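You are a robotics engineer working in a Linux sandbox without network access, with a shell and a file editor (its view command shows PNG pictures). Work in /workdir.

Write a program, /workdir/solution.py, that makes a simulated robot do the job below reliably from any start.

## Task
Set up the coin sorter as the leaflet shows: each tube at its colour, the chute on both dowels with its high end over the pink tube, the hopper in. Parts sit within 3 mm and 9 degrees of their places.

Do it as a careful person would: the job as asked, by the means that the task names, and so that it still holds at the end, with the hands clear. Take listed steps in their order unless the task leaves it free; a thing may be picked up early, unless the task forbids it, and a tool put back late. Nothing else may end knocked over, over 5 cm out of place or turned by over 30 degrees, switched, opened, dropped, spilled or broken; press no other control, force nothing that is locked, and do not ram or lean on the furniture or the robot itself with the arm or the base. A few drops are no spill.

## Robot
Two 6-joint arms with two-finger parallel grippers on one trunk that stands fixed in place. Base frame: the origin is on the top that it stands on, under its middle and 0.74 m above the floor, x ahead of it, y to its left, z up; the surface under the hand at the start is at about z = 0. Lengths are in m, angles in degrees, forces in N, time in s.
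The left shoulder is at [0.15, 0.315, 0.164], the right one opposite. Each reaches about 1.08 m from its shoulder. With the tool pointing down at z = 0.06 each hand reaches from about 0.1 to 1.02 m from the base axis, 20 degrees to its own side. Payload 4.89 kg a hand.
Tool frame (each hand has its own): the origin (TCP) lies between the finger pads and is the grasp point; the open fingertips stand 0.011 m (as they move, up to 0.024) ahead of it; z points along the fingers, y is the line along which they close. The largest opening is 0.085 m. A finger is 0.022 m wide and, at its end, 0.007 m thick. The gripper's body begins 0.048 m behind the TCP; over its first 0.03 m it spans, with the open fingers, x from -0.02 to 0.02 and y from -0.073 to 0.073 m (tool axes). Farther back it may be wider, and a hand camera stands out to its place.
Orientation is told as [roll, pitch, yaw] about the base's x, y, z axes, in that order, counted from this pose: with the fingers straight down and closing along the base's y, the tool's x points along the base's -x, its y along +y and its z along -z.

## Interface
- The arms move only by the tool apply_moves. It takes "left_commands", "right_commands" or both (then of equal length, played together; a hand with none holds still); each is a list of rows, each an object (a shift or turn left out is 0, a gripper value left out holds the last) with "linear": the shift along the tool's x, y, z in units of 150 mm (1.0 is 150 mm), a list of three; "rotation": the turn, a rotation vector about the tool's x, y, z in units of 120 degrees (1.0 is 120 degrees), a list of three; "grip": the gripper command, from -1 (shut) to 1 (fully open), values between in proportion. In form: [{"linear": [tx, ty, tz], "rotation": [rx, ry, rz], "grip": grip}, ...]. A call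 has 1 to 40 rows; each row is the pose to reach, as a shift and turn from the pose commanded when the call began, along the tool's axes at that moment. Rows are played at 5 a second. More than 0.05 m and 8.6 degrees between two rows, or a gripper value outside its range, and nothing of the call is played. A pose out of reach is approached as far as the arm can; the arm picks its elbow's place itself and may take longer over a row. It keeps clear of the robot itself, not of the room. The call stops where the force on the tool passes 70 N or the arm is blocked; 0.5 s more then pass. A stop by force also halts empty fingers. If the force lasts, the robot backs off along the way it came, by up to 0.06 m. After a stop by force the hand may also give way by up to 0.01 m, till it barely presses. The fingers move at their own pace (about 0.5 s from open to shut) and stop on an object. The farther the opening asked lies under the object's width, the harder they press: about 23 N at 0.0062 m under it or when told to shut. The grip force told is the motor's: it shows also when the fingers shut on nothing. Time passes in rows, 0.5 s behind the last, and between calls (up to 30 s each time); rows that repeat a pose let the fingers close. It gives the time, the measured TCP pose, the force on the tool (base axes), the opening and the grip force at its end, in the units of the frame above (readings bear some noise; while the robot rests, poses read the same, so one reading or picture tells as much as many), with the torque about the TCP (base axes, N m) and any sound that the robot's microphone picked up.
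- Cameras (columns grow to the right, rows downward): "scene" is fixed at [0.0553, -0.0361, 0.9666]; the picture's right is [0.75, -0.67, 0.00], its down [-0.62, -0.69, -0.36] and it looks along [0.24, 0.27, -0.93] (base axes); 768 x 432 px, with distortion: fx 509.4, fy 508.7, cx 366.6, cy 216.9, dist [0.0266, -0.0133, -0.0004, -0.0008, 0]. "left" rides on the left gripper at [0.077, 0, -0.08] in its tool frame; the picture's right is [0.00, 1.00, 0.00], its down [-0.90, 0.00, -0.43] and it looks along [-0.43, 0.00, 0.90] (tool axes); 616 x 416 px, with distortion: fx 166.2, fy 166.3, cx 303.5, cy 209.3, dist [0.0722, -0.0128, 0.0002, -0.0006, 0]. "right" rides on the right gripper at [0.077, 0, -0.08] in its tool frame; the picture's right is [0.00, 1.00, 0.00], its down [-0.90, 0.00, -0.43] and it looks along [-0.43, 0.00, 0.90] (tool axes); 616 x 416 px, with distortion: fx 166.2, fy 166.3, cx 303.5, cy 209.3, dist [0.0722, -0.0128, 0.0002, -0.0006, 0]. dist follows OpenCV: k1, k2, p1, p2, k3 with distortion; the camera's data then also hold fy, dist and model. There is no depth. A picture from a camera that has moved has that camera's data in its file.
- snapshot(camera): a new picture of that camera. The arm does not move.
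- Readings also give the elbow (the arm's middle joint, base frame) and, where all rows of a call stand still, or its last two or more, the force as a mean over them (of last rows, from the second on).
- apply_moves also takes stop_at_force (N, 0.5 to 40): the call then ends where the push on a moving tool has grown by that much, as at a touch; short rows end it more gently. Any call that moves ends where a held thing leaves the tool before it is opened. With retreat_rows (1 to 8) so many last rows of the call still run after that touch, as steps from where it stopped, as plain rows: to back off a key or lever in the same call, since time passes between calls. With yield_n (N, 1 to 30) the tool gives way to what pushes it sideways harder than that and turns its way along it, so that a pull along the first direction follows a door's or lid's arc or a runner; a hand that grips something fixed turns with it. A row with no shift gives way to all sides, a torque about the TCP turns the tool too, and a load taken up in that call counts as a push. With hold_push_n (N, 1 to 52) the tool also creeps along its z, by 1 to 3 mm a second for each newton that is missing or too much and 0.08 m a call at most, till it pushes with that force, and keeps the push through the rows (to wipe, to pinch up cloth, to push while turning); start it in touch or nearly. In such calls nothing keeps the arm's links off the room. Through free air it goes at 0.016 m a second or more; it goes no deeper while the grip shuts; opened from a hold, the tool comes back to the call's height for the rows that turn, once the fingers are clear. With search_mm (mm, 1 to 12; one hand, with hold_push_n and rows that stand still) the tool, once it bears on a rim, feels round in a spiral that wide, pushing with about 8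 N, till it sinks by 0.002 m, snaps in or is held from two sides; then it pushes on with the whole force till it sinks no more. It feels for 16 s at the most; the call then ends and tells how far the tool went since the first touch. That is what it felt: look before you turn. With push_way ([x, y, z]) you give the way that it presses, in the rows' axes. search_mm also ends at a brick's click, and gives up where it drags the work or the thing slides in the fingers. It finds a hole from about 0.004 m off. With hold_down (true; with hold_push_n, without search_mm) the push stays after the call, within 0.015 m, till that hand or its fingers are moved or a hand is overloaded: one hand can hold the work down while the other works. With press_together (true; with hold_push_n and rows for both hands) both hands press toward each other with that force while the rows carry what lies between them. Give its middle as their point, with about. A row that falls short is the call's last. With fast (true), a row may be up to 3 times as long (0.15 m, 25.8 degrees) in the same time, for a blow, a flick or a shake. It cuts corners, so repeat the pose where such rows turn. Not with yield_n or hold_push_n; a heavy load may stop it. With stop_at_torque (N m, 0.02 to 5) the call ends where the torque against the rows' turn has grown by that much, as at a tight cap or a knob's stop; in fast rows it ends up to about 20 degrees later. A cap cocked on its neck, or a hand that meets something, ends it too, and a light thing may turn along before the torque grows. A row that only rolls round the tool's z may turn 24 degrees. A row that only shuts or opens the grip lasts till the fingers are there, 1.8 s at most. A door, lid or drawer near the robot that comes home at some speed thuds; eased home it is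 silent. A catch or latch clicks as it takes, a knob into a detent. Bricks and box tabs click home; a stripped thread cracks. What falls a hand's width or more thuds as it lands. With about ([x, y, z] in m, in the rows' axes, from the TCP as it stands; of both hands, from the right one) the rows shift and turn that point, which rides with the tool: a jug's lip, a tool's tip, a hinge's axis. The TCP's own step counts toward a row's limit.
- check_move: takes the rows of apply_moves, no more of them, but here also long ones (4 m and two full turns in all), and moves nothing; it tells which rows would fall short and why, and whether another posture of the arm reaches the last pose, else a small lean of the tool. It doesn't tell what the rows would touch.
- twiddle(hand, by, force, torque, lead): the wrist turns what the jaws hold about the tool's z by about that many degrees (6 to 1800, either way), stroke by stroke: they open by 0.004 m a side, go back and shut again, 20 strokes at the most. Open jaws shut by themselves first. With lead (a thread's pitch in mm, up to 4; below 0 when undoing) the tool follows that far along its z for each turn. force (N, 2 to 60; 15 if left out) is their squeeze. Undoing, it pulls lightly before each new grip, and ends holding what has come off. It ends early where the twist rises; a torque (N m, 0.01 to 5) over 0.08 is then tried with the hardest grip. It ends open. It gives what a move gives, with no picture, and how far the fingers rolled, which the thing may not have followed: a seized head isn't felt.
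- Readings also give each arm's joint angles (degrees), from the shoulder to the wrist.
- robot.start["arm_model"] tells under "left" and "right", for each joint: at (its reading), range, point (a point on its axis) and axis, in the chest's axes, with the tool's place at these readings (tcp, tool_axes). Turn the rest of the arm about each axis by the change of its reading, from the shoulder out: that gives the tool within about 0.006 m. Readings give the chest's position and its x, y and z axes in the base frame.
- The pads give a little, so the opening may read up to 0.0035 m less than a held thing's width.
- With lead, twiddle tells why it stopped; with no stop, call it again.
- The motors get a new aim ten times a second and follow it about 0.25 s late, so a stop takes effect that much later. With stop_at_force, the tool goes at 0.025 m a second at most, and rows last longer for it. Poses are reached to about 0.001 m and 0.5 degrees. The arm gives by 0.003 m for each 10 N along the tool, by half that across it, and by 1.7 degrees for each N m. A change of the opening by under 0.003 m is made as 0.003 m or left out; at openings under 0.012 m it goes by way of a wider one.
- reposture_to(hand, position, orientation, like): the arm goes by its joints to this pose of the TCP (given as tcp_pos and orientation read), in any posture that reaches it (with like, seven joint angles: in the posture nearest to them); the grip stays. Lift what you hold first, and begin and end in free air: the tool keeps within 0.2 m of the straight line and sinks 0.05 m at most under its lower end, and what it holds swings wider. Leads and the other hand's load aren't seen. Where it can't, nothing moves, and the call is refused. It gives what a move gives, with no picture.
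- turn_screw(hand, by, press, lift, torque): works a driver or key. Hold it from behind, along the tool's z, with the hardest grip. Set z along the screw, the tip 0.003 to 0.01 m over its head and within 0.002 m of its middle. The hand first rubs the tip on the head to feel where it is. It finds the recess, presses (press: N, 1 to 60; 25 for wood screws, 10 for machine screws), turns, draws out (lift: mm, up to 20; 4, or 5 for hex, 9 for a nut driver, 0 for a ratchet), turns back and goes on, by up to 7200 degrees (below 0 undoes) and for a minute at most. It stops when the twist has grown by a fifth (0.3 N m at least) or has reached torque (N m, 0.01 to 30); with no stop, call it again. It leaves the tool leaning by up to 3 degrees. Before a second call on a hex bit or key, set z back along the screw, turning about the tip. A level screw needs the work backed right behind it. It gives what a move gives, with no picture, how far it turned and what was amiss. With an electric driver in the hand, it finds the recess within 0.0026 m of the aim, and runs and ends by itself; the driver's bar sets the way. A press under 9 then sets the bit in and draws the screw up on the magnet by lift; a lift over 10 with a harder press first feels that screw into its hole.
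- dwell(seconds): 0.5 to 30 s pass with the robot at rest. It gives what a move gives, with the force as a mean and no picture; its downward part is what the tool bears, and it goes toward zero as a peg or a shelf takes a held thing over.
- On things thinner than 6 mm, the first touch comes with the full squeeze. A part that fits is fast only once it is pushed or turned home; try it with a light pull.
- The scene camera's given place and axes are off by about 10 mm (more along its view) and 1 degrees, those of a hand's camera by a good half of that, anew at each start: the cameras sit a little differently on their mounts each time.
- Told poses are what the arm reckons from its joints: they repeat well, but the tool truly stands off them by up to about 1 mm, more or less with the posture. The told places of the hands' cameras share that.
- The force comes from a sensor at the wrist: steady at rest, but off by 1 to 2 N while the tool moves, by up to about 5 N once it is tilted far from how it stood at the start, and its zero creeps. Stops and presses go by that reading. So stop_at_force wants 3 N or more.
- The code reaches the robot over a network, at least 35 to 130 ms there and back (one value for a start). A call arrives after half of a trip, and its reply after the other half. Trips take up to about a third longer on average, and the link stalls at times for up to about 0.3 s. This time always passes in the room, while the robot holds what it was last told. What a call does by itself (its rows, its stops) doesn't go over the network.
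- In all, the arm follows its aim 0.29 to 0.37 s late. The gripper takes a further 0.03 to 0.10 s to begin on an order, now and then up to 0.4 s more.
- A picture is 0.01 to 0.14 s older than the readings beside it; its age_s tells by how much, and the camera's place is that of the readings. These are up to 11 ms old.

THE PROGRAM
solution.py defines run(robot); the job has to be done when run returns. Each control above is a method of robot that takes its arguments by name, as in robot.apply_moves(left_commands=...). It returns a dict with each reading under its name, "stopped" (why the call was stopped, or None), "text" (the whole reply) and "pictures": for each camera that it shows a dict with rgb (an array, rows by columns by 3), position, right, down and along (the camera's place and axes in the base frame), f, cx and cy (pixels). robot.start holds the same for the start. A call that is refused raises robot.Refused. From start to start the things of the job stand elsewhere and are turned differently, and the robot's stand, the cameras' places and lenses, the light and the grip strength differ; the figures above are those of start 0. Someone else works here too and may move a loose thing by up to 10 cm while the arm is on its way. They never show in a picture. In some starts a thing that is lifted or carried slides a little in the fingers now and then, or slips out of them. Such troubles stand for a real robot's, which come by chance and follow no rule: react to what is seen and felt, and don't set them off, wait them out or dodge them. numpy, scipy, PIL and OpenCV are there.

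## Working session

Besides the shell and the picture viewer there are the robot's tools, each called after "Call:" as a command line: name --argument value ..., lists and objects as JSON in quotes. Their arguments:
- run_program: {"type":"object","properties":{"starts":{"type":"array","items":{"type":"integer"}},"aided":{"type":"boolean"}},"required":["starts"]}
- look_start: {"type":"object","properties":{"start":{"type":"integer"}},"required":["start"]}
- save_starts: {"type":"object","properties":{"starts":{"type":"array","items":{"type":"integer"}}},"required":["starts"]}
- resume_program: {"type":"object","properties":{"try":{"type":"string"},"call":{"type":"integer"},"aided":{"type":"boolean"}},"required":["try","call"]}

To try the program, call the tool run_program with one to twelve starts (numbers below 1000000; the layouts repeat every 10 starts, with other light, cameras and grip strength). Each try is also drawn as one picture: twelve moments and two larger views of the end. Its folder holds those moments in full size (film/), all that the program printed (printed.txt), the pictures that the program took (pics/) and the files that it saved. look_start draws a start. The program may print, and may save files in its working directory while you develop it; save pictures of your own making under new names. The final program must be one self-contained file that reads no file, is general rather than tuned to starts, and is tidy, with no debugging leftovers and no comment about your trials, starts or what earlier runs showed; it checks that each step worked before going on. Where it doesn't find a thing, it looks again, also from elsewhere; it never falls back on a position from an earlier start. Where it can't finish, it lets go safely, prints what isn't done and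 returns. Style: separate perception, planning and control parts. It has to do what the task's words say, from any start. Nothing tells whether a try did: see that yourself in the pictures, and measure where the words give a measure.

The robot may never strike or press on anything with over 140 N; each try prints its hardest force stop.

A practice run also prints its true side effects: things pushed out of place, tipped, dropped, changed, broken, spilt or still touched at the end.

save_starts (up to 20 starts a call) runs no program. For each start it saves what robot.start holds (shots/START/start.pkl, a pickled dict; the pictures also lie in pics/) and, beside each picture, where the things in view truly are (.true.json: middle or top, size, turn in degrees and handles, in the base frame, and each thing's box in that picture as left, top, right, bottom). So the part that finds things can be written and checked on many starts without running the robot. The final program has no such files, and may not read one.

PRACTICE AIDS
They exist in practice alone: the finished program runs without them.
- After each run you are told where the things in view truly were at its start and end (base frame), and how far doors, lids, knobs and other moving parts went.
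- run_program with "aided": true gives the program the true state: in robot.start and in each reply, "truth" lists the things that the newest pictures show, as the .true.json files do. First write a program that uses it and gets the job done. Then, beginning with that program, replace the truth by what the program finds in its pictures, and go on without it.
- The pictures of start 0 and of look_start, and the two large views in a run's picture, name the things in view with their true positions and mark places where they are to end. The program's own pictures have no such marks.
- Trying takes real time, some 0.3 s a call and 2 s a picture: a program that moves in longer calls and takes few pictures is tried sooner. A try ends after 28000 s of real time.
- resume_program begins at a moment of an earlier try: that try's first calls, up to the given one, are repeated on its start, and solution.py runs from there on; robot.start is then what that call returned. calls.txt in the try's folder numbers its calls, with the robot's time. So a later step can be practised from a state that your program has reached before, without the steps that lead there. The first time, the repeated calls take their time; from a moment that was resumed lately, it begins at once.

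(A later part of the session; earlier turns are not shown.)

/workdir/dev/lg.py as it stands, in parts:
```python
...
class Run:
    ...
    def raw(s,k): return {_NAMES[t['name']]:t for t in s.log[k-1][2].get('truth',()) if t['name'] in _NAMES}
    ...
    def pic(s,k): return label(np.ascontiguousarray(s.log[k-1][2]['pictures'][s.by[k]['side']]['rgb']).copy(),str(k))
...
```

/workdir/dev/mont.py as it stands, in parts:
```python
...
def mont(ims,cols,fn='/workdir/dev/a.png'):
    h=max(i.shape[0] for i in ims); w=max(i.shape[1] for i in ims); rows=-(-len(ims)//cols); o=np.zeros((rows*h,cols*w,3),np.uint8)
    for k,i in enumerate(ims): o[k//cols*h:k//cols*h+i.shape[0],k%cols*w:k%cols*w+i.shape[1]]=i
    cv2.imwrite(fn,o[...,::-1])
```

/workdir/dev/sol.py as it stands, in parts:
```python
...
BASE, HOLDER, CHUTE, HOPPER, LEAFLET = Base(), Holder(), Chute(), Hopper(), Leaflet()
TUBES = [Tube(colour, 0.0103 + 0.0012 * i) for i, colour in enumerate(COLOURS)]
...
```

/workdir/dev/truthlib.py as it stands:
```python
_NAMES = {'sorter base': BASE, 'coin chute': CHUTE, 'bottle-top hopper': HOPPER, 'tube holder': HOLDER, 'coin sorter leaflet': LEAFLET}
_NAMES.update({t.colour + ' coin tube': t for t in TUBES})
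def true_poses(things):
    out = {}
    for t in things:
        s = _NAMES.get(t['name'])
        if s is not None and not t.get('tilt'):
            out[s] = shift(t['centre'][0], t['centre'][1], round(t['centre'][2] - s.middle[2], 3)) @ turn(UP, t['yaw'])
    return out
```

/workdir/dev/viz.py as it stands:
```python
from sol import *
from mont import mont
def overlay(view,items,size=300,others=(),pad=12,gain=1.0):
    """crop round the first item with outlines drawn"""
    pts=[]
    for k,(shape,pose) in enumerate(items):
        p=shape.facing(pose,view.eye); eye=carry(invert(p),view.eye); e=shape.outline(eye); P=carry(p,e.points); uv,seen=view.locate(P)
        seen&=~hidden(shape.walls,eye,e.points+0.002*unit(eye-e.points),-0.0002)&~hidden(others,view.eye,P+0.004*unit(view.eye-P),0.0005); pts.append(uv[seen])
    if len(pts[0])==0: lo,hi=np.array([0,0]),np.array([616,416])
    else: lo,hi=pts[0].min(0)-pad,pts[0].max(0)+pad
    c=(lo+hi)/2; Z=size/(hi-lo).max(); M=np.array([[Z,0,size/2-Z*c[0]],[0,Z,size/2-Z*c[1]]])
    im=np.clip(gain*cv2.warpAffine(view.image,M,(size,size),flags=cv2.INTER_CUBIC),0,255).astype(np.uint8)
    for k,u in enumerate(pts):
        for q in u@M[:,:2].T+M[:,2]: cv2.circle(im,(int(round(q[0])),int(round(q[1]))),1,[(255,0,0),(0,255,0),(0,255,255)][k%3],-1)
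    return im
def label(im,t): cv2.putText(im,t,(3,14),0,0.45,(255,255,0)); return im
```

```bash
cd /workdir/dev; python - <<'E'
from lg import *
r=Run('018_start23'); ks=[275,278,282,288,291,295,332,336,340]
for k in sorted(r.by):
    if 270<k<346:
        w=r.raw(k); f=lambda s:(w[s]['centre'],w[s]['yaw'],w[s]['tilt'],w[s].get('foot_top_z')) if s in w else None
        print(k,f(CHUTE),f(BASE)[:2],w[TUBES[0]]['centre'][2],w[TUBES[0]]['tilt'])
for k in range(275,285):
    e=r.log[k-1]
    if e[0]=='apply_moves': print(k,len(e[1]['left_commands']),e[2]['left_tcp_pos'],e[2]['left_orientation'],e[2]['left_grasp_force'],e[2]['left_ft_torque'],e[2]['left_contact_force'])
mont([cv2.resize(r.pic(k),None,fx=0.8,fy=0.8) for k in ks],3)
E
```

```text
271 ([0.442, 0.41, 0.046], 173.0, 0, [0.0, 0.092]) ([0.342, 0.168, 0.051], 97.0) 0.048 0
275 ([0.442, 0.41, 0.111], 173.0, 0, [0.065, 0.157]) ([0.342, 0.168, 0.051], 97.0) 0.048 0
278 ([0.271, 0.162, 0.196], 99.0, 6, [0.137, 0.256]) ([0.34, 0.167, 0.051], 96.0) 0.048 0
282 ([0.341, 0.17, 0.162], 94.0, 6, [0.101, 0.222]) ([0.34, 0.167, 0.051], 96.0) 0.048 0
288 ([0.341, 0.182, 0.196], 101.0, 2, [0.146, 0.246]) ([0.34, 0.167, 0.051], 96.0) 0.048 0
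291 ([0.27, 0.159, 0.195], 96.0, 1, [0.148, 0.243]) ([0.34, 0.167, 0.051], 96.0) 0.048 0
295 ([0.342, 0.166, 0.159], 95.0, 5, [0.102, 0.217]) ([0.344, 0.166, 0.051], 94.0) 0.048 0
301 ([0.343, 0.173, 0.198], 98.0, 2, [0.146, 0.25]) ([0.343, 0.166, 0.051], 94.0) 0.048 0
304 ([0.27, 0.158, 0.196], 96.0, 1, [0.148, 0.243]) ([0.343, 0.166, 0.051], 94.0) 0.048 0
308 ([0.346, 0.166, 0.159], 93.0, 5, [0.101, 0.217]) ([0.343, 0.165, 0.051], 94.0) 0.048 0
314 ([0.349, 0.172, 0.194], 96.0, 7, [0.131, 0.257]) ([0.342, 0.165, 0.051], 94.0) 0.048 0
320 ([0.341, 0.429, 0.111], 134.0, 1, [0.064, 0.158]) ([0.342, 0.165, 0.051], 94.0) 0.048 0
325 ([0.34, 0.429, 0.046], 135.0, 0, [0.0, 0.092]) ([0.342, 0.165, 0.051], 94.0) 0.048 0
329 ([0.34, 0.429, 0.046], 135.0, 0, [0.0, 0.092]) ([0.342, 0.165, 0.051], 94.0) 0.048 0
332 ([0.34, 0.429, 0.046], 135.0, 0, [0.0, 0.092]) ([0.342, 0.165, 0.051], 94.0) 0.048 0
336 ([0.345, 0.422, 0.101], 135.0, 25, [0.0, 0.202]) ([0.342, 0.165, 0.051], 94.0) 0.048 0
340 ([0.273, 0.16, 0.195], 94.0, 5, [0.137, 0.254]) ([0.267, 0.1, 0.051], 79.0) 0.052 22
277 18 [0.2714, 0.1598, 0.1901] [-0.3, -0.2, -83.5] 17.6 [-0.05, 0.09, 0.27] [1.9, 4.1, 1.6]
280 9 [0.3408, 0.1634, 0.1892] [0.6, 5.9, -86.3] 16.8 [-0.09, 0.08, 0.07] [1.2, 0.4, 1.0]
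281 6 [0.3407, 0.1649, 0.1551] [0.6, 6.1, -86.0] 16.8 [0.33, 0.14, 0.22] [2.1, 1.7, 11.3]
283 4 [0.343, 0.163, 0.1514] [0.0, 10.2, -84.5] 18.5 [-1.13, 0.17, 0.1] [3.8, 17.5, 26.8]
284 23 [0.3433, 0.1634, 0.1517] [0.1, 10.0, -84.2] 18.6 [-0.33, 0.04, 0.27] [2.1, 3.9, 3.5]
```

View /workdir/dev/a.png

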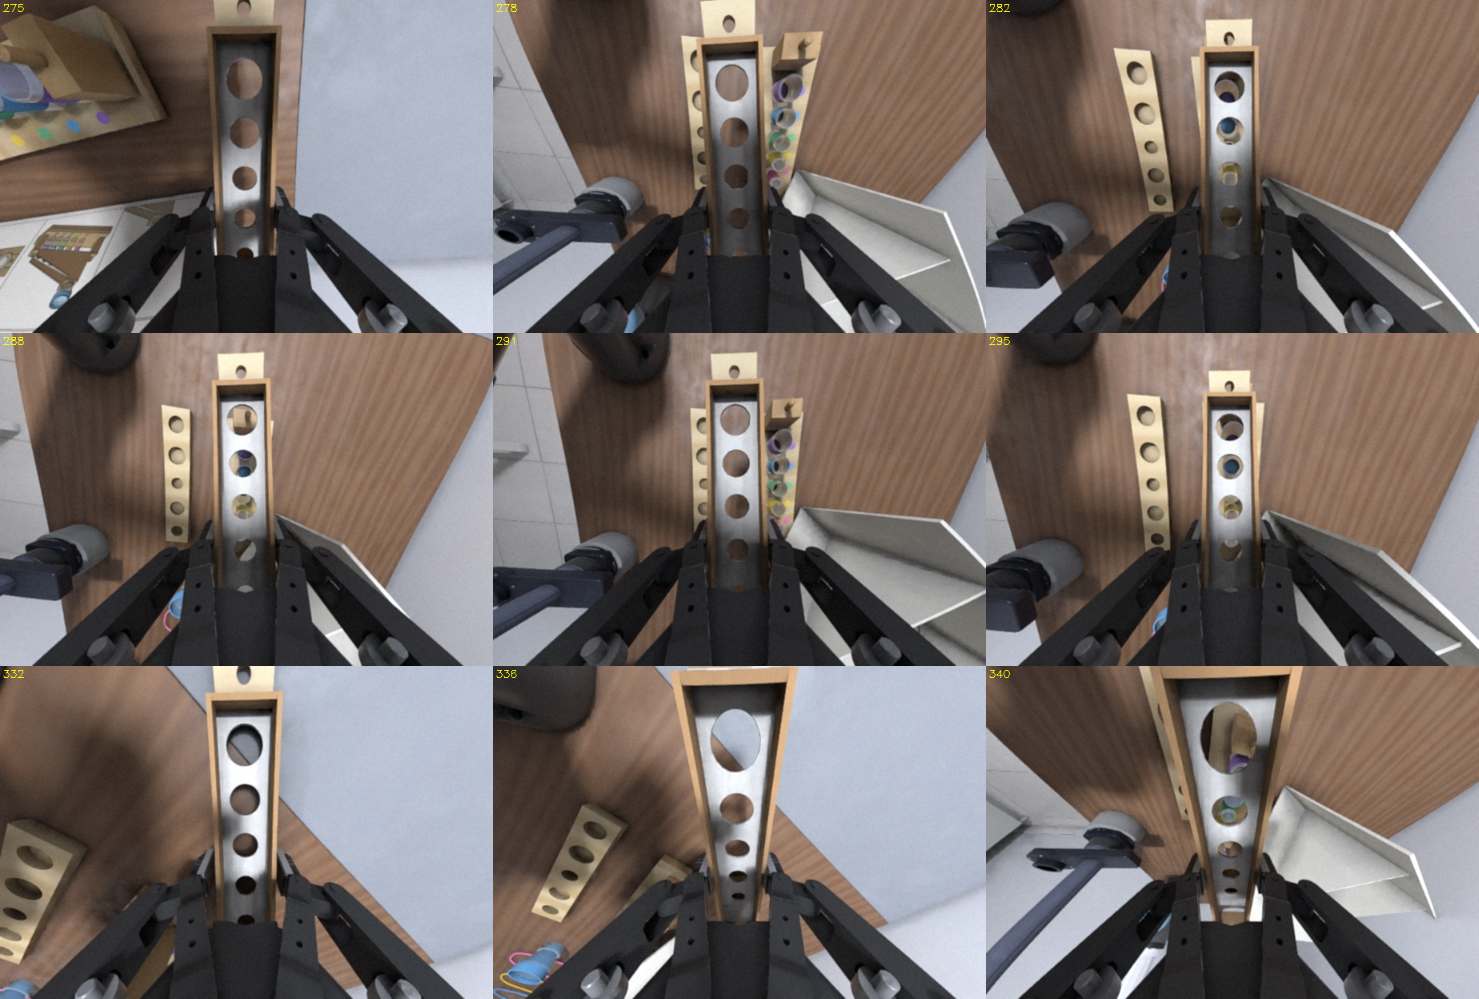

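```bash
cd /workdir; ls; ls dev; wc -l src/*.py; cat src/a_geometry.py src/b_models.py
```

```text
dev
pics
runs
shots
solution.py
src
start0
a.png
b.png
basepar.pkl
build.py
cal.pkl
cam0.py
col.pkl
collect.py
data.py
debug.py
drop.py
e_base0.png
e_base1.png
e_chute0.png
e_chute1.png
e_chute2.png
e_hop.png
e_leaf0.png
e_leaf1.png
e_leaf2.png
e_leaf3.png
e_leaf4.png
e_ov.png
e_scene.png
e_scene2.png
e_tubes0.png
e_tubes1.png
ed.py
fit0.py
hop.pkl
lay.py
lg.py
lib0.py
lib1.py
m1.py
m2.py
m3.py
m4.py
m5.py
m6.py
m7.py
mk
mont.py
mp.py
plantest.py
pt2.py
recorder.py
resume.txt
seg
sol.py
t1.py
t10.py
t11.py
t12.py
t13.py
t14.py
t2.py
t3.py
t4.py
t5.py
t6.py
t7.py
t8.py
t9.py
tr.py
truthlib.py
viz.py
x1.py
  182 src/a_geometry.py
  356 src/b_models.py
  410 src/c_perception.py
  307 src/d_planning.py
  182 src/e_control.py
  315 src/f_job.py
 1752 total
"""Sets up the coin sorter: five tubes at their colours, the chute on its dowels, the hopper in.

The file has these parts: geometry, models, perception, planning, control and the job itself.
Poses are 4 x 4 matrices in the base frame, lengths are in metres and angles in degrees.
"""
from collections import Counter, namedtuple
from copy import copy
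from functools import cached_property, lru_cache
from itertools import islice, product

import cv2
import numpy as np
from scipy.spatial import ConvexHull
from scipy.spatial.transform import Rotation

# ======================================================================================
# Geometry
# ======================================================================================

AHEAD, LEFT, UP = np.eye(3)
TOOL_DOWN = np.diag([-1.0, 1.0, -1.0, 1.0])


def frame(rotation=np.eye(3), position=(0, 0, 0)):
    rotation, position = np.asarray(rotation, float), np.asarray(position, float)
    pose = np.zeros(np.broadcast_shapes(rotation.shape[:-2], position.shape[:-1]) + (4, 4))
    pose[..., :3, :3], pose[..., :3, 3], pose[..., 3, 3] = rotation, position, 1
    return pose


def shift(x=0.0, y=0.0, z=0.0):
    return frame(position=np.stack(np.broadcast_arrays(x, y, z), -1))


def motion(step):
    """The pose of a shift and a rotation vector, given as six numbers (or rows of six)."""
    step = np.asarray(step, float)
    return frame(Rotation.from_rotvec(step[..., 3:], degrees=True).as_matrix(), step[..., :3])


def turn(axis, angle):
    return motion(np.multiply.outer(angle, np.r_[0, 0, 0, axis]))


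def step_of(pose):
    rotation = Rotation.from_matrix(pose[..., :3, :3]).as_rotvec(degrees=True)
    return np.concatenate([pose[..., :3, 3], rotation], -1)


def invert(pose):
    return np.linalg.inv(pose)


def place_of(pose):
    return pose[..., :3, 3]


def carry(pose, points):
    """Points given in a pose's own frame, in the outer frame; one set for each pose."""
    points = np.asarray(points, float)
    if pose.ndim == 2:
        return points @ pose[:3, :3].T + pose[:3, 3]
    return points @ pose[:, :3, :3].transpose(0, 2, 1) + pose[:, None, :3, 3]


def dot(a, b):
    return np.sum(a * b, -1)


def length(vectors):
    return np.sqrt(dot(vectors, vectors))


def unit(vectors):
    vectors = np.asarray(vectors, float)
    return vectors / np.maximum(length(vectors), 1e-12)[..., None]


def angle_between(a, b):
    return np.degrees(np.arccos(np.clip(dot(unit(a), unit(b)), -1, 1)))


def bearing(vectors):
    return np.degrees(np.arctan2(vectors[..., 1], vectors[..., 0]))


def wrap(angles):
    return (angles + 180) % 360 - 180


def tilt_of(pose):
    return angle_between(pose[..., :3, 2], UP)


def gap(a, b):
    """Distance and angle between two poses."""
    step = step_of(invert(a) @ b)
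    return length(step[..., :3]), length(step[..., 3:])


def swing(a, b):
    """The shortest turn that takes direction a to direction b."""
    return turn(unit(np.cross(a, b) + 1e-9 * np.cross(a, (0.6, 0.8, 0))), angle_between(a, b))


def straight(a, b, pitch, angle=7.0):
    """Evenly spaced poses after a, up to b."""
    step = step_of(invert(a) @ b)
    count = int(np.ceil(max(length(step[:3]) / pitch, length(step[3:]) / angle, 1)))
    return a @ motion(np.arange(1, count + 1)[:, None] / count * step)


def ring(radius, z, count=12, x=0.0, y=0.0):
    angles = np.arange(count) * 2 * np.pi / count
    return np.c_[x + radius * np.cos(angles), y + radius * np.sin(angles), np.full(count, z)]


def grid(xs, ys, zs):
    return np.array(list(product(*map(np.atleast_1d, (xs, ys, zs)))), float)


def both(value):
    return -value, value


class Solid:
    """The convex hull of some corners, for collision and line-of-sight tests."""

    BEVELS = unit(np.delete(grid(*[(-1, 0, 1)] * 3), 13, 0))

    def __init__(self, *corners):
        self.corners = np.vstack(corners)
        self.faces = np.unique(ConvexHull(self.corners).equations[:, :3].round(4) + 0.0, axis=0)
        self.planes = np.vstack([self.faces, self.BEVELS])
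        self.offsets = (self.corners @ self.planes.T).max(0)

    @classmethod
    def box(cls, xs, ys, zs):
        return cls(grid(xs, ys, zs))

    @classmethod
    def rod(cls, a, b, radius):
        axis = np.subtract(b, a)
        return cls(ring(radius, 0), ring(radius, length(axis))).at(shift(*a) @ swing(UP, axis))

    def at(self, pose):
        moved, rotation = copy(self), pose[:3, :3].T
        moved.corners = carry(pose, self.corners)
        moved.faces, moved.planes = self.faces @ rotation, self.planes @ rotation
        moved.offsets = self.offsets + moved.planes @ place_of(pose)
        return moved

    def skin(self, pitch=0.009):
        """Points spread over the surface."""
        points = []
        for triangle in self.corners[ConvexHull(self.corners).simplices]:
            count = int(length(triangle - np.roll(triangle, 1, 0)).max() / pitch) + 2
            a, b = np.triu_indices(count)
            points.append(np.c_[a, b - a, count - 1 - b] / (count - 1) @ triangle)
        points = np.vstack(points)
        return np.vstack([self.corners, points[np.unique(points // pitch, axis=0, return_index=True)[1]]])

    def distance(self, points):
        """A close lower bound of the points' signed distance from the surface."""
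        return (points @ self.planes.T - self.offsets).max(-1)

    def entry(self, eye, rays, growth=0.0):
        """The multiple of each ray at which it enters the solid; infinite where it misses."""
        height = eye @ self.faces.T - self.offsets[:len(self.faces)] - growth
        sinking = 1e-12 - rays @ self.faces.T
        crossing = height / sinking
        enter = np.where(sinking > 0, crossing, 0).max(-1)
        leave = np.where(sinking > 0, np.inf, crossing).min(-1)
        return np.where(leave > enter, enter, np.inf)


def hidden(solids, eye, points, growth=0.0):
    rays = points - eye
    result = np.zeros(rays.shape[:-1], bool)
    for solid in solids:
        result |= solid.entry(eye, rays, growth) < 1
    return result


# ======================================================================================
# Models of the things and of the gripper
# ======================================================================================

COLOURS = ("pink", "yellow", "green", "blue", "purple")
TONES = COLOURS + ("table", "wood", "card", "grey", "light", "dark", "any", "ridge")

Edges = namedtuple("Edges", "points along inward tone")
Patch = namedtuple("Patch", "tone wanted weight points")
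Grasp = namedtuple("Grasp", "pose width")


def line(a, b, inward, tone, count=8):
    """Samples of a straight edge that has the tone on its inward side."""
    a, b = np.asarray(a, float), np.asarray(b, float)
    points = a + (np.arange(count)[:, None] + 0.8) / (count + 0.6) * (b - a)
    return Edges(points, np.tile(unit(b - a), (count, 1)), np.tile(inward, (count, 1)), np.full(count, TONES.index(tone)))


def arc(centre, radius, tone, outward=-1.0, upward=0.0, span=(-180, 180), count=16):
    angles = np.radians(span[0] + (np.arange(count) + 0.5) / count * (span[1] - span[0]))
    radial = np.c_[np.cos(angles), np.sin(angles), np.zeros(count)]
    return Edges(centre + radius * radial, np.cross(UP, radial), outward * radial + upward * UP,
                 np.full(count, TONES.index(tone)))


def border(corners, tone, pitch):
    middle = np.mean(corners, 0)
    return [line(a, b, middle - (a + b) / 2, tone, max(3, int(length(b - a) / pitch)))
            for a, b in zip(corners, np.roll(corners, 1, 0))]


def rectangle(xs, ys, z):
    return grid(xs, ys, z)[[0, 1, 3, 2]]


def flanks(radius, heights, half_angle, tone, count):
    """The two lines along which a cylinder is seen against its background."""
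    sides = [carry(turn(UP, angle), AHEAD) for angle in both(half_angle)]
    return [line(radius * side + heights[0] * UP, radius * side + heights[1] * UP, -side, tone, count) for side in sides]


def joined(edges):
    return Edges(*map(np.concatenate, zip(*edges)))


def moved_edges(pose, edges):
    rotation = pose[:3, :3].T
    return Edges(carry(pose, edges.points), edges.along @ rotation, edges.inward @ rotation, edges.tone)


class Shape:
    """What is known of a thing, in its own frame, which has its origin under its middle.

    body: solids that stand in the way; walls: solids that hide the thing's own features;
    patches: where its colours are and are not; grasps: tool poses for holding it, each with its width there;
    stands: upright poses of rest; falls: those it may have after a fall; lays: those it can be laid down in.
    """

    name = ""
    is_round = False
    body = walls = patches = grasps = falls = lays = ()
    stands = (np.eye(4),)
    edges = None

    def outline(self, eye):
        return self.edges

    def facing(self, pose, eye):
        """The pose, a round thing spun so that its x axis looks at the eye."""
        if not self.is_round:
            return pose
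        return pose @ turn(UP, bearing(np.einsum("...ji,...j", pose[..., :3, :3], eye - place_of(pose))))

    def movement(self, before, after):
        """The motion between two poses, a round thing's spin left out."""
        if not self.is_round:
            return after @ invert(before)
        turned = swing(before[:3, 2], after[:3, 2])
        return shift(*carry(after, self.middle)) @ turned @ shift(*-carry(before, self.middle))

    @cached_property
    def skin(self):
        return np.vstack([solid.skin() for solid in self.body])

    @cached_property
    def middle(self):
        return np.r_[0, 0, self.skin[:, 2].max() / 2]


def grasp(height, lean, depth, width):
    """A hold on the point at a height on a thing's axis, which lies `depth` ahead of the TCP."""
    return Grasp(shift(z=height) @ lean @ TOOL_DOWN @ shift(z=-depth), width)


class Tube(Shape):
    is_round = True
    HEIGHT, BAND = 0.060, (0.026, 0.054)

    def __init__(self, colour, radius):
        self.name, self.colour, self.radius = f"{colour} tube", colour, radius
        self.body = [Solid.rod((0, 0, 0), self.HEIGHT * UP, radius)]
        lying = shift(z=radius) @ turn(LEFT, 90)
        self.stands, self.lays = (np.eye(4), shift(z=Holder.FLOOR)), (lying,)
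        self.falls = (lying, shift(z=Holder.TOP) @ lying, shift(z=Base.TOP) @ lying, shift(z=self.HEIGHT) @ turn(LEFT, 180),
                      shift(z=Holder.TOP), shift(z=Base.FLOOR), shift(z=Base.TOP))
        self.grasps = [grasp(0.042, turn(LEFT, pitch), 0.013, 2 * radius) for pitch in (0, -15, 15, -30, 30)]
        self.grasps += [grasp(0.030, turn(LEFT, pitch), 0.034 - radius, 2 * radius) for pitch in (-45, 45, -135, 135)]
        self.grasps += [grasp(height, turn(LEFT, pitch), 0.0267 - radius, 2 * radius)
                        for height, pitch in product((0.030, 0.015, 0.045, 0.002, 0.058), both(90))]
        self.grasps += [grasp(0.030, turn(AHEAD, roll) @ shift(aside), 0.0213 - radius, self.HEIGHT)
                        for aside, roll in product((0, -0.004, 0.004, -0.008, 0.008), both(90))]
        front = ring(0.8 * radius, 0, 6)[[-1, 0, 1]]
        self.patches = [
            Patch(colour, True, 1.0, np.vstack([front + z * UP for z in (0.031, 0.040, 0.049)])),
            Patch(colour, True, 0.2, grid(0.3 * radius, both(0.3 * radius), 0.002)),
            Patch(colour, False, 0.5, grid(0, radius + 0.005, (0.030, 0.040, 0.050))),
            Patch(colour, False, 0.5, grid(0, -radius - 0.005, (0.030, 0.040, 0.050))),
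            Patch(colour, False, 0.5, grid(both(radius + 0.003), 0, (-0.008, 0.066))),
            Patch(colour, False, 0.2, grid(radius, both(0.3 * radius), (0.017, 0.059))),
            Patch("table", False, 0.4, np.vstack([front + z * UP for z in (0.013, 0.020)]))]

    def outline(self, eye):
        radius, (low, high) = self.radius, self.BAND
        edges = [arc(self.HEIGHT * UP, radius - 0.001, "ridge", count=24)]
        half = np.degrees(np.arccos(radius / max(eye[0], radius)))
        if half > 50:
            front = both(half - 12)
            edges += flanks(radius, self.BAND, half, self.colour, 7)
            edges += [arc(low * UP, radius, self.colour, 0, 1, front, 12),
                      arc(high * UP, radius, self.colour, 0, -1, front, 12)]
        if abs(eye[2] - self.HEIGHT / 2) < eye[0]:
            edges += flanks(radius, (0.004, low), half, "any", 6) + [arc(0.003 * UP, radius, self.colour, 0, -1, both(60), 8)]
        floor = both(max(half, 50)) if eye[2] > 0 else both(180)
        return joined(edges + [arc(0.0015 * UP, radius, "any", span=floor, count=12)])


class Hopper(Shape):
    name, is_round = "hopper", True
    RADIUS, NECK, HEIGHT, BAND, COLLAR = 0.0293, 0.0175, 0.055, 0.041, 0.012

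    def __init__(self):
        self.body = [Solid(ring(self.NECK, 0), ring(self.RADIUS, self.BAND), ring(self.RADIUS, self.HEIGHT))]
        lying = turn(LEFT, 90 - np.degrees(np.arctan2(self.RADIUS - self.NECK, self.BAND))) @ shift(-self.NECK)
        self.falls = lying, shift(z=self.HEIGHT) @ turn(LEFT, 180)
        self.lays = (shift(z=self.RADIUS) @ turn(LEFT, 90),)
        self.grasps = [grasp(0.047, turn(LEFT, pitch), 0.003, 2 * self.RADIUS) for pitch in (0, -15, 15, -30, 30, -45, 45, -75, 75)]
        self.grasps += [grasp(0.038, turn(LEFT, pitch), 0.009, 2 * self.RADIUS) for pitch in both(135)]
        self.patches = [Patch("blue", True, 0.4, half) for half in np.split(ring(0.026, 0.048, 16), 4)]
        self.patches += [Patch("blue", True, 0.4, np.vstack([ring(0.019, 0.022, 6), ring(0.016, 0.006, 6)])),
                         Patch("blue", False, 0.5, grid(0, 0.035, (0.030, 0.042, 0.055))),
                         Patch("blue", False, 0.5, grid(0, -0.035, (0.030, 0.042, 0.055))),
                         Patch("blue", False, 0.5, grid(both(0.036), both(0.01), (-0.01, 0.062)))]

    def outline(self, eye):
        half = np.degrees(np.arccos(self.RADIUS / max(eye[0], self.RADIUS)))
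        edges = [arc(self.HEIGHT * UP, self.RADIUS, "blue", span=(half + 10, 350 - half), count=24)]
        if half > 45:
            edges += flanks(self.RADIUS, (self.BAND, self.HEIGHT), half, "blue", 4)
            edges += [arc(self.HEIGHT * UP, self.RADIUS - 0.0015, "dark", 1, span=both(half), count=16),
                      arc(self.BAND * UP, self.RADIUS, "any", span=both(half), count=16)]
        if eye[0] - self.NECK > 0.4 * abs(eye[2]):
            edges.append(arc(0 * UP, self.NECK, "blue", span=both(70), count=12))
        else:
            edges.append(arc(0 * UP, self.NECK - 0.002, "blue", 1, count=16))
        return joined(edges)


class Base(Shape):
    name = "base"
    TOP, FLOOR, POST, DOWEL, SPAN = 0.030, 0.018, 0.084, 0.102, 0.130
    HOLES = -0.052 + 0.036 * np.arange(5)
    RADII = 0.01055 + 0.0012 * np.arange(5)

    def __init__(self):
        posts = [rectangle(np.add(x, both(0.011)), both(0.020), self.POST) for x in both(self.SPAN)]
        self.walls = [Solid.box(both(0.145), both(0.045), (0, self.TOP))]
        self.walls += [Solid(top, top * (1, 1, 0)) for top in posts]
        self.walls += [Solid.rod((x, 0, self.POST), (x, 0, self.DOWEL), 0.004) for x in both(self.SPAN)]
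        self.body = self.walls
        edges = border(rectangle(both(0.145), both(0.045), self.TOP), "light", 0.010)
        edges += [edge for top in posts for edge in border(top, "any", 0.006)]
        edges += [line(corner, corner * (1, 1, 0.4), AHEAD, "any", 5) for top in posts for corner in top]
        self.patches = [Patch("wood", True, 1.0, grid(np.linspace(-0.1, 0.1, 6), (0.022, 0.036), self.TOP)),
                        Patch("wood", True, 1.0, grid(np.r_[-0.1, -0.08, self.HOLES + 0.018], -0.033, self.TOP)),
                        Patch("wood", False, 0.5, grid(np.linspace(-0.12, 0.12, 4), both(0.058), 0.01))]
        for colour, x, radius in zip(COLOURS, self.HOLES, self.RADII):
            edges += [arc((x, 0, self.TOP), radius, "dark"), arc((x, -0.031, self.TOP), 0.00625, colour, count=10)]
            self.patches.append(Patch(colour, True, 0.4, ring(0.002, self.TOP, 3, x, -0.031)))
        self.edges = joined(edges)


class Holder(Shape):
    name = "holder"
    TOP, FLOOR = 0.014, 0.005

    def __init__(self):
        self.body = self.walls = [Solid.box(both(0.135), both(0.024), (0, self.TOP))]
        self.edges = joined(border(rectangle(both(0.135), both(0.024), self.TOP), "light", 0.012))
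        along = (-0.129, -0.081, -0.027, 0.027, 0.081, 0.129)
        self.patches = [Patch("wood", True, 1.0, grid(xs, both(0.015), self.TOP)) for xs in (along[:3], along[3:])]
        self.patches += [Patch("wood", False, 0.7, grid(along, y, 0.005)) for y in both(0.036)]
        self.patches += [Patch("wood", False, 0.3, grid(x, both(0.012), 0.005)) for x in both(0.146)]


class Chute(Shape):
    name = "chute"
    END, HALF, INNER, PLATE, TOP, TAB = 0.1155, 0.02175, 0.01875, -0.092, 0.092, 0.005

    def __init__(self):
        def brim(x, y):
            return np.array([x, y, 0.0555 - 0.288 * x])

        def wall(xs, ys):
            return Solid(grid(xs, ys, 0), [brim(x, y) for x in xs for y in ys])

        ends, plate = both(self.END), rectangle(np.add(self.PLATE, both(0.024)), both(0.024), self.TOP)
        tabs = [rectangle((side * self.END, side * 0.142), both(0.019), self.TAB) for side in both(1)]
        ramp = shift(z=0.038) @ turn(LEFT, np.degrees(np.arctan(0.26)))
        stretch = np.hypot(1, 0.26)
        holes = Base.HOLES * stretch
        boards = [Solid(plate, plate - 0.004 * UP)] + [Solid(tab, tab * (1, 1, 0)) for tab in tabs]
        self.body = [wall(ends, both(self.HALF))] + boards
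        self.walls = boards + [wall(ends, (side * self.INNER, side * self.HALF)) for side in both(1)]
        self.walls += [wall((x, 0.974 * x), both(self.HALF)) for x in ends]
        self.falls = self.lays = tuple(shift(z=0.023) @ turn(AHEAD, angle) for angle in both(90))
        self.grasps = [grasp(0.040, turn(LEFT, pitch) @ turn(UP, 180), 0, 2 * self.HALF) for pitch in (0, -15, 15, -30)]
        self.grasps += [grasp(0, shift(self.PLATE, 0, 0.090) @ turn(UP, spin) @ turn(LEFT, pitch), depth, 0.048)
                        for spin, (pitch, depth) in product(both(90), ((-45, 0.008), (45, 0.008), (-90, 0.006), (90, 0.006)))]
        for x, spin, roll in product((-0.012, 0.03), (0, 180), both(90)):
            height = brim(x - 0.011, 0)[2]
            self.grasps.append(grasp(height / 2, shift(x) @ turn(AHEAD, roll) @ turn(UP, spin), 0.001, height))

        edges = border(plate, "wood", 0.006) + [arc((self.PLATE, 0, self.TOP), 0.0185, "dark", count=20)]
        edges += [edge for tab in tabs for edge in border(tab, "any", 0.006)]
        edges += [arc((x, 0, self.TAB), 0.0044, "any", count=8) for x in both(Base.SPAN)]
        edges += [line(brim(self.END, -self.HALF), brim(self.END, self.HALF), -AHEAD, "any")]
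        on_ramp = [arc((x, 0, 0), 0.008 + 0.00125 * i, "grey", 1) for i, x in enumerate(holes)]
        for side in both(1):
            y, inward = side * self.HALF, -side * LEFT
            edges += [line(brim(-0.066, y), brim(self.END, y), inward, "any", 20),
                      line((-self.END, y, 0), (self.END, y, 0), UP, "any", 10),
                      line((-self.END, y, 0), brim(-self.END, y), AHEAD, "any", 6)]
            on_ramp.append(line((-0.066, side * self.INNER, 0), (0.112, side * self.INNER, 0), inward, "grey", 20))
        self.edges = joined(edges + [moved_edges(ramp, joined(on_ramp))])

        flank = [brim(x, 0) * (1, 1, share) for x in np.linspace(-0.1, 0.1, 5) for share in (0.25, 0.8)]
        self.patches = [
            Patch("wood", True, 1.0, grid(np.add(self.PLATE, both(0.019)), both(0.019), self.TOP)),
            Patch("wood", True, 0.4, grid(both(0.131), both(0.012), self.TAB)),
            Patch("grey", True, 1.0, carry(ramp, grid(holes - 0.018, (-0.012, 0, 0.012), 0))),
            Patch("grey", False, 0.5, carry(ramp, grid(holes, 0, 0))),
            Patch("card", True, 1.0, np.vstack([np.add(flank, y * LEFT) for y in both(self.HALF)]))]


class Leaflet(Shape):
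    name = "leaflet"

    def __init__(self):
        half, foot, height = 0.21, 0.0965, 0.265
        self.body = [Solid(grid(both(half), both(foot), 0), grid(both(half), 0, height))]
        face, slant = shift(y=-foot) @ swing(LEFT, np.array([0, foot, height])), np.hypot(foot, height)
        self.edges = moved_edges(face, joined(border(rectangle(both(half), (0, slant), 0), "any", 0.015)))
        across = np.linspace(-0.18, 0.18, 7)
        self.patches = [Patch("grey", True, 1.0, carry(face, grid(across, (0.008, 0.03, 0.1, 0.18), 0))),
                        Patch("grey", False, 1.0, grid(across, -foot - 0.012, 0))]
        for side in both(1):
            self.patches += [Patch("grey", True, 0.5, carry(face, grid(side * (half - 0.012), (0.01, 0.025), 0))),
                             Patch("grey", False, 0.7, grid(side * (half + 0.012), (-foot, 0.005 - foot), 0))]


BASE, HOLDER, CHUTE, HOPPER, LEAFLET = Base(), Holder(), Chute(), Hopper(), Leaflet()
TUBES = [Tube(colour, 0.0103 + 0.0012 * i) for i, colour in enumerate(COLOURS)]

# Each part's place on the thing that bears it, how deep it sinks in to get there,
# and how far aside it has to be held for the camera to see past it.
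Seat = namedtuple("Seat", "bearer pose depth aside", defaults=[0.0])
SEATS = {tube: Seat(BASE, shift(x, 0, Base.FLOOR), Base.TOP - Base.FLOOR) for tube, x in zip(TUBES[::-1], Base.HOLES[::-1])}
SEATS[CHUTE] = Seat(BASE, shift(z=Base.POST), Base.DOWEL - Base.POST, 0.07)
SEATS[HOPPER] = Seat(CHUTE, shift(Chute.PLATE, 0, Chute.TOP - Hopper.COLLAR) @ turn(UP, 180), Hopper.COLLAR)

FULL_OPENING = 0.085
CAMERA_MOUNT = shift(0.077, 0, -0.08) @ turn(UP, 90) @ turn(AHEAD, -25.55)
CAMERA_BODY = Solid(grid((0.062, 0.098), both(0.022), (-0.081, -0.12)), grid(0.035, both(0.02), (-0.115, -0.14)))


@lru_cache(maxsize=None)
def gripper_solids(opening):
    """Fingers and body in the tool frame, the camera left out."""
    half = opening / 2
    tip = np.sqrt(0.0575 ** 2 - (half - 0.005) ** 2) - 0.0335
    solids = [Solid.box(both(0.02), both(0.04), (-0.048, -0.095)), Solid.rod((0, 0, -0.08), (0, 0, -0.17), 0.04),
              Solid.box((-0.06, -0.035), both(0.02), (-0.082, -0.13))]
    for side in both(1):
        def span(inner, outer):
            return side * (half + inner), side * (half + outer)

        solids += [Solid(grid(both(0.011), span(0, 0.007), tip), grid(both(0.011), span(0, 0.014), (tip - 0.006, tip - 0.0375))),
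                   Solid(grid(both(0.0145), span(0.005, 0.03), tip - 0.036), grid(both(0.02), span(0, 0.014), tip - 0.052),
                         grid(both(0.0145), side * min(half + 0.055, 0.073), (-0.066, -0.088)),
                         grid(both(0.02), side * 0.013, -0.085))]
    return solids


@lru_cache(maxsize=None)
def gripper_skin(opening):
    return np.vstack([solid.skin() for solid in gripper_solids(opening)] + [CAMERA_BODY.skin()])


class Scene:
    """Where the things are believed to be, which parts are in their seats, and where the table is bare."""

    def __init__(self):
        self.poses = {}
        self.seated, self.lost = set(), {}
        self.clutter = []
        self.spots = np.zeros((0, 3))

    def solids(self, *left_out):
        return [solid.at(pose) for shape, pose in self.poses.items() if shape not in left_out for solid in shape.body]

    def middle(self, shape):
        return carry(self.poses[shape], shape.middle)

    def riders(self, shape):
        """The thing and all that is seated on it."""
        return [shape] + [rider for part in self.seated if SEATS[part].bearer is shape for rider in self.riders(part)]

    def put(self, shape, pose):
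        for rider in self.riders(shape)[1:]:
            self.poses[rider] = pose @ invert(self.poses[shape]) @ self.poses[rider]
        self.poses[shape] = pose
        self.lost.pop(shape, None)

    def lose(self, shape, place):
        """Notes that a thing has to be looked for, starting at a place."""
        self.lost[shape] = np.array(place[:2])
        if shape is not BASE:
            for rider in self.riders(shape):
                self.lost[rider] = self.lost[shape]
                self.seated.discard(rider)
                self.poses.pop(rider, None)

    def settle(self, part):
        self.put(part, self.seat(part))
        self.seated.add(part)

    def seat(self, part):
        return self.poses[SEATS[part].bearer] @ SEATS[part].pose

    def is_at_seat(self, part, pose):
        error = invert(self.seat(part)) @ pose
        turned = tilt_of(error) if part.is_round else length(step_of(error)[3:])
        return length(carry(error, part.middle) - part.middle) < 0.003 and turned < 6
```

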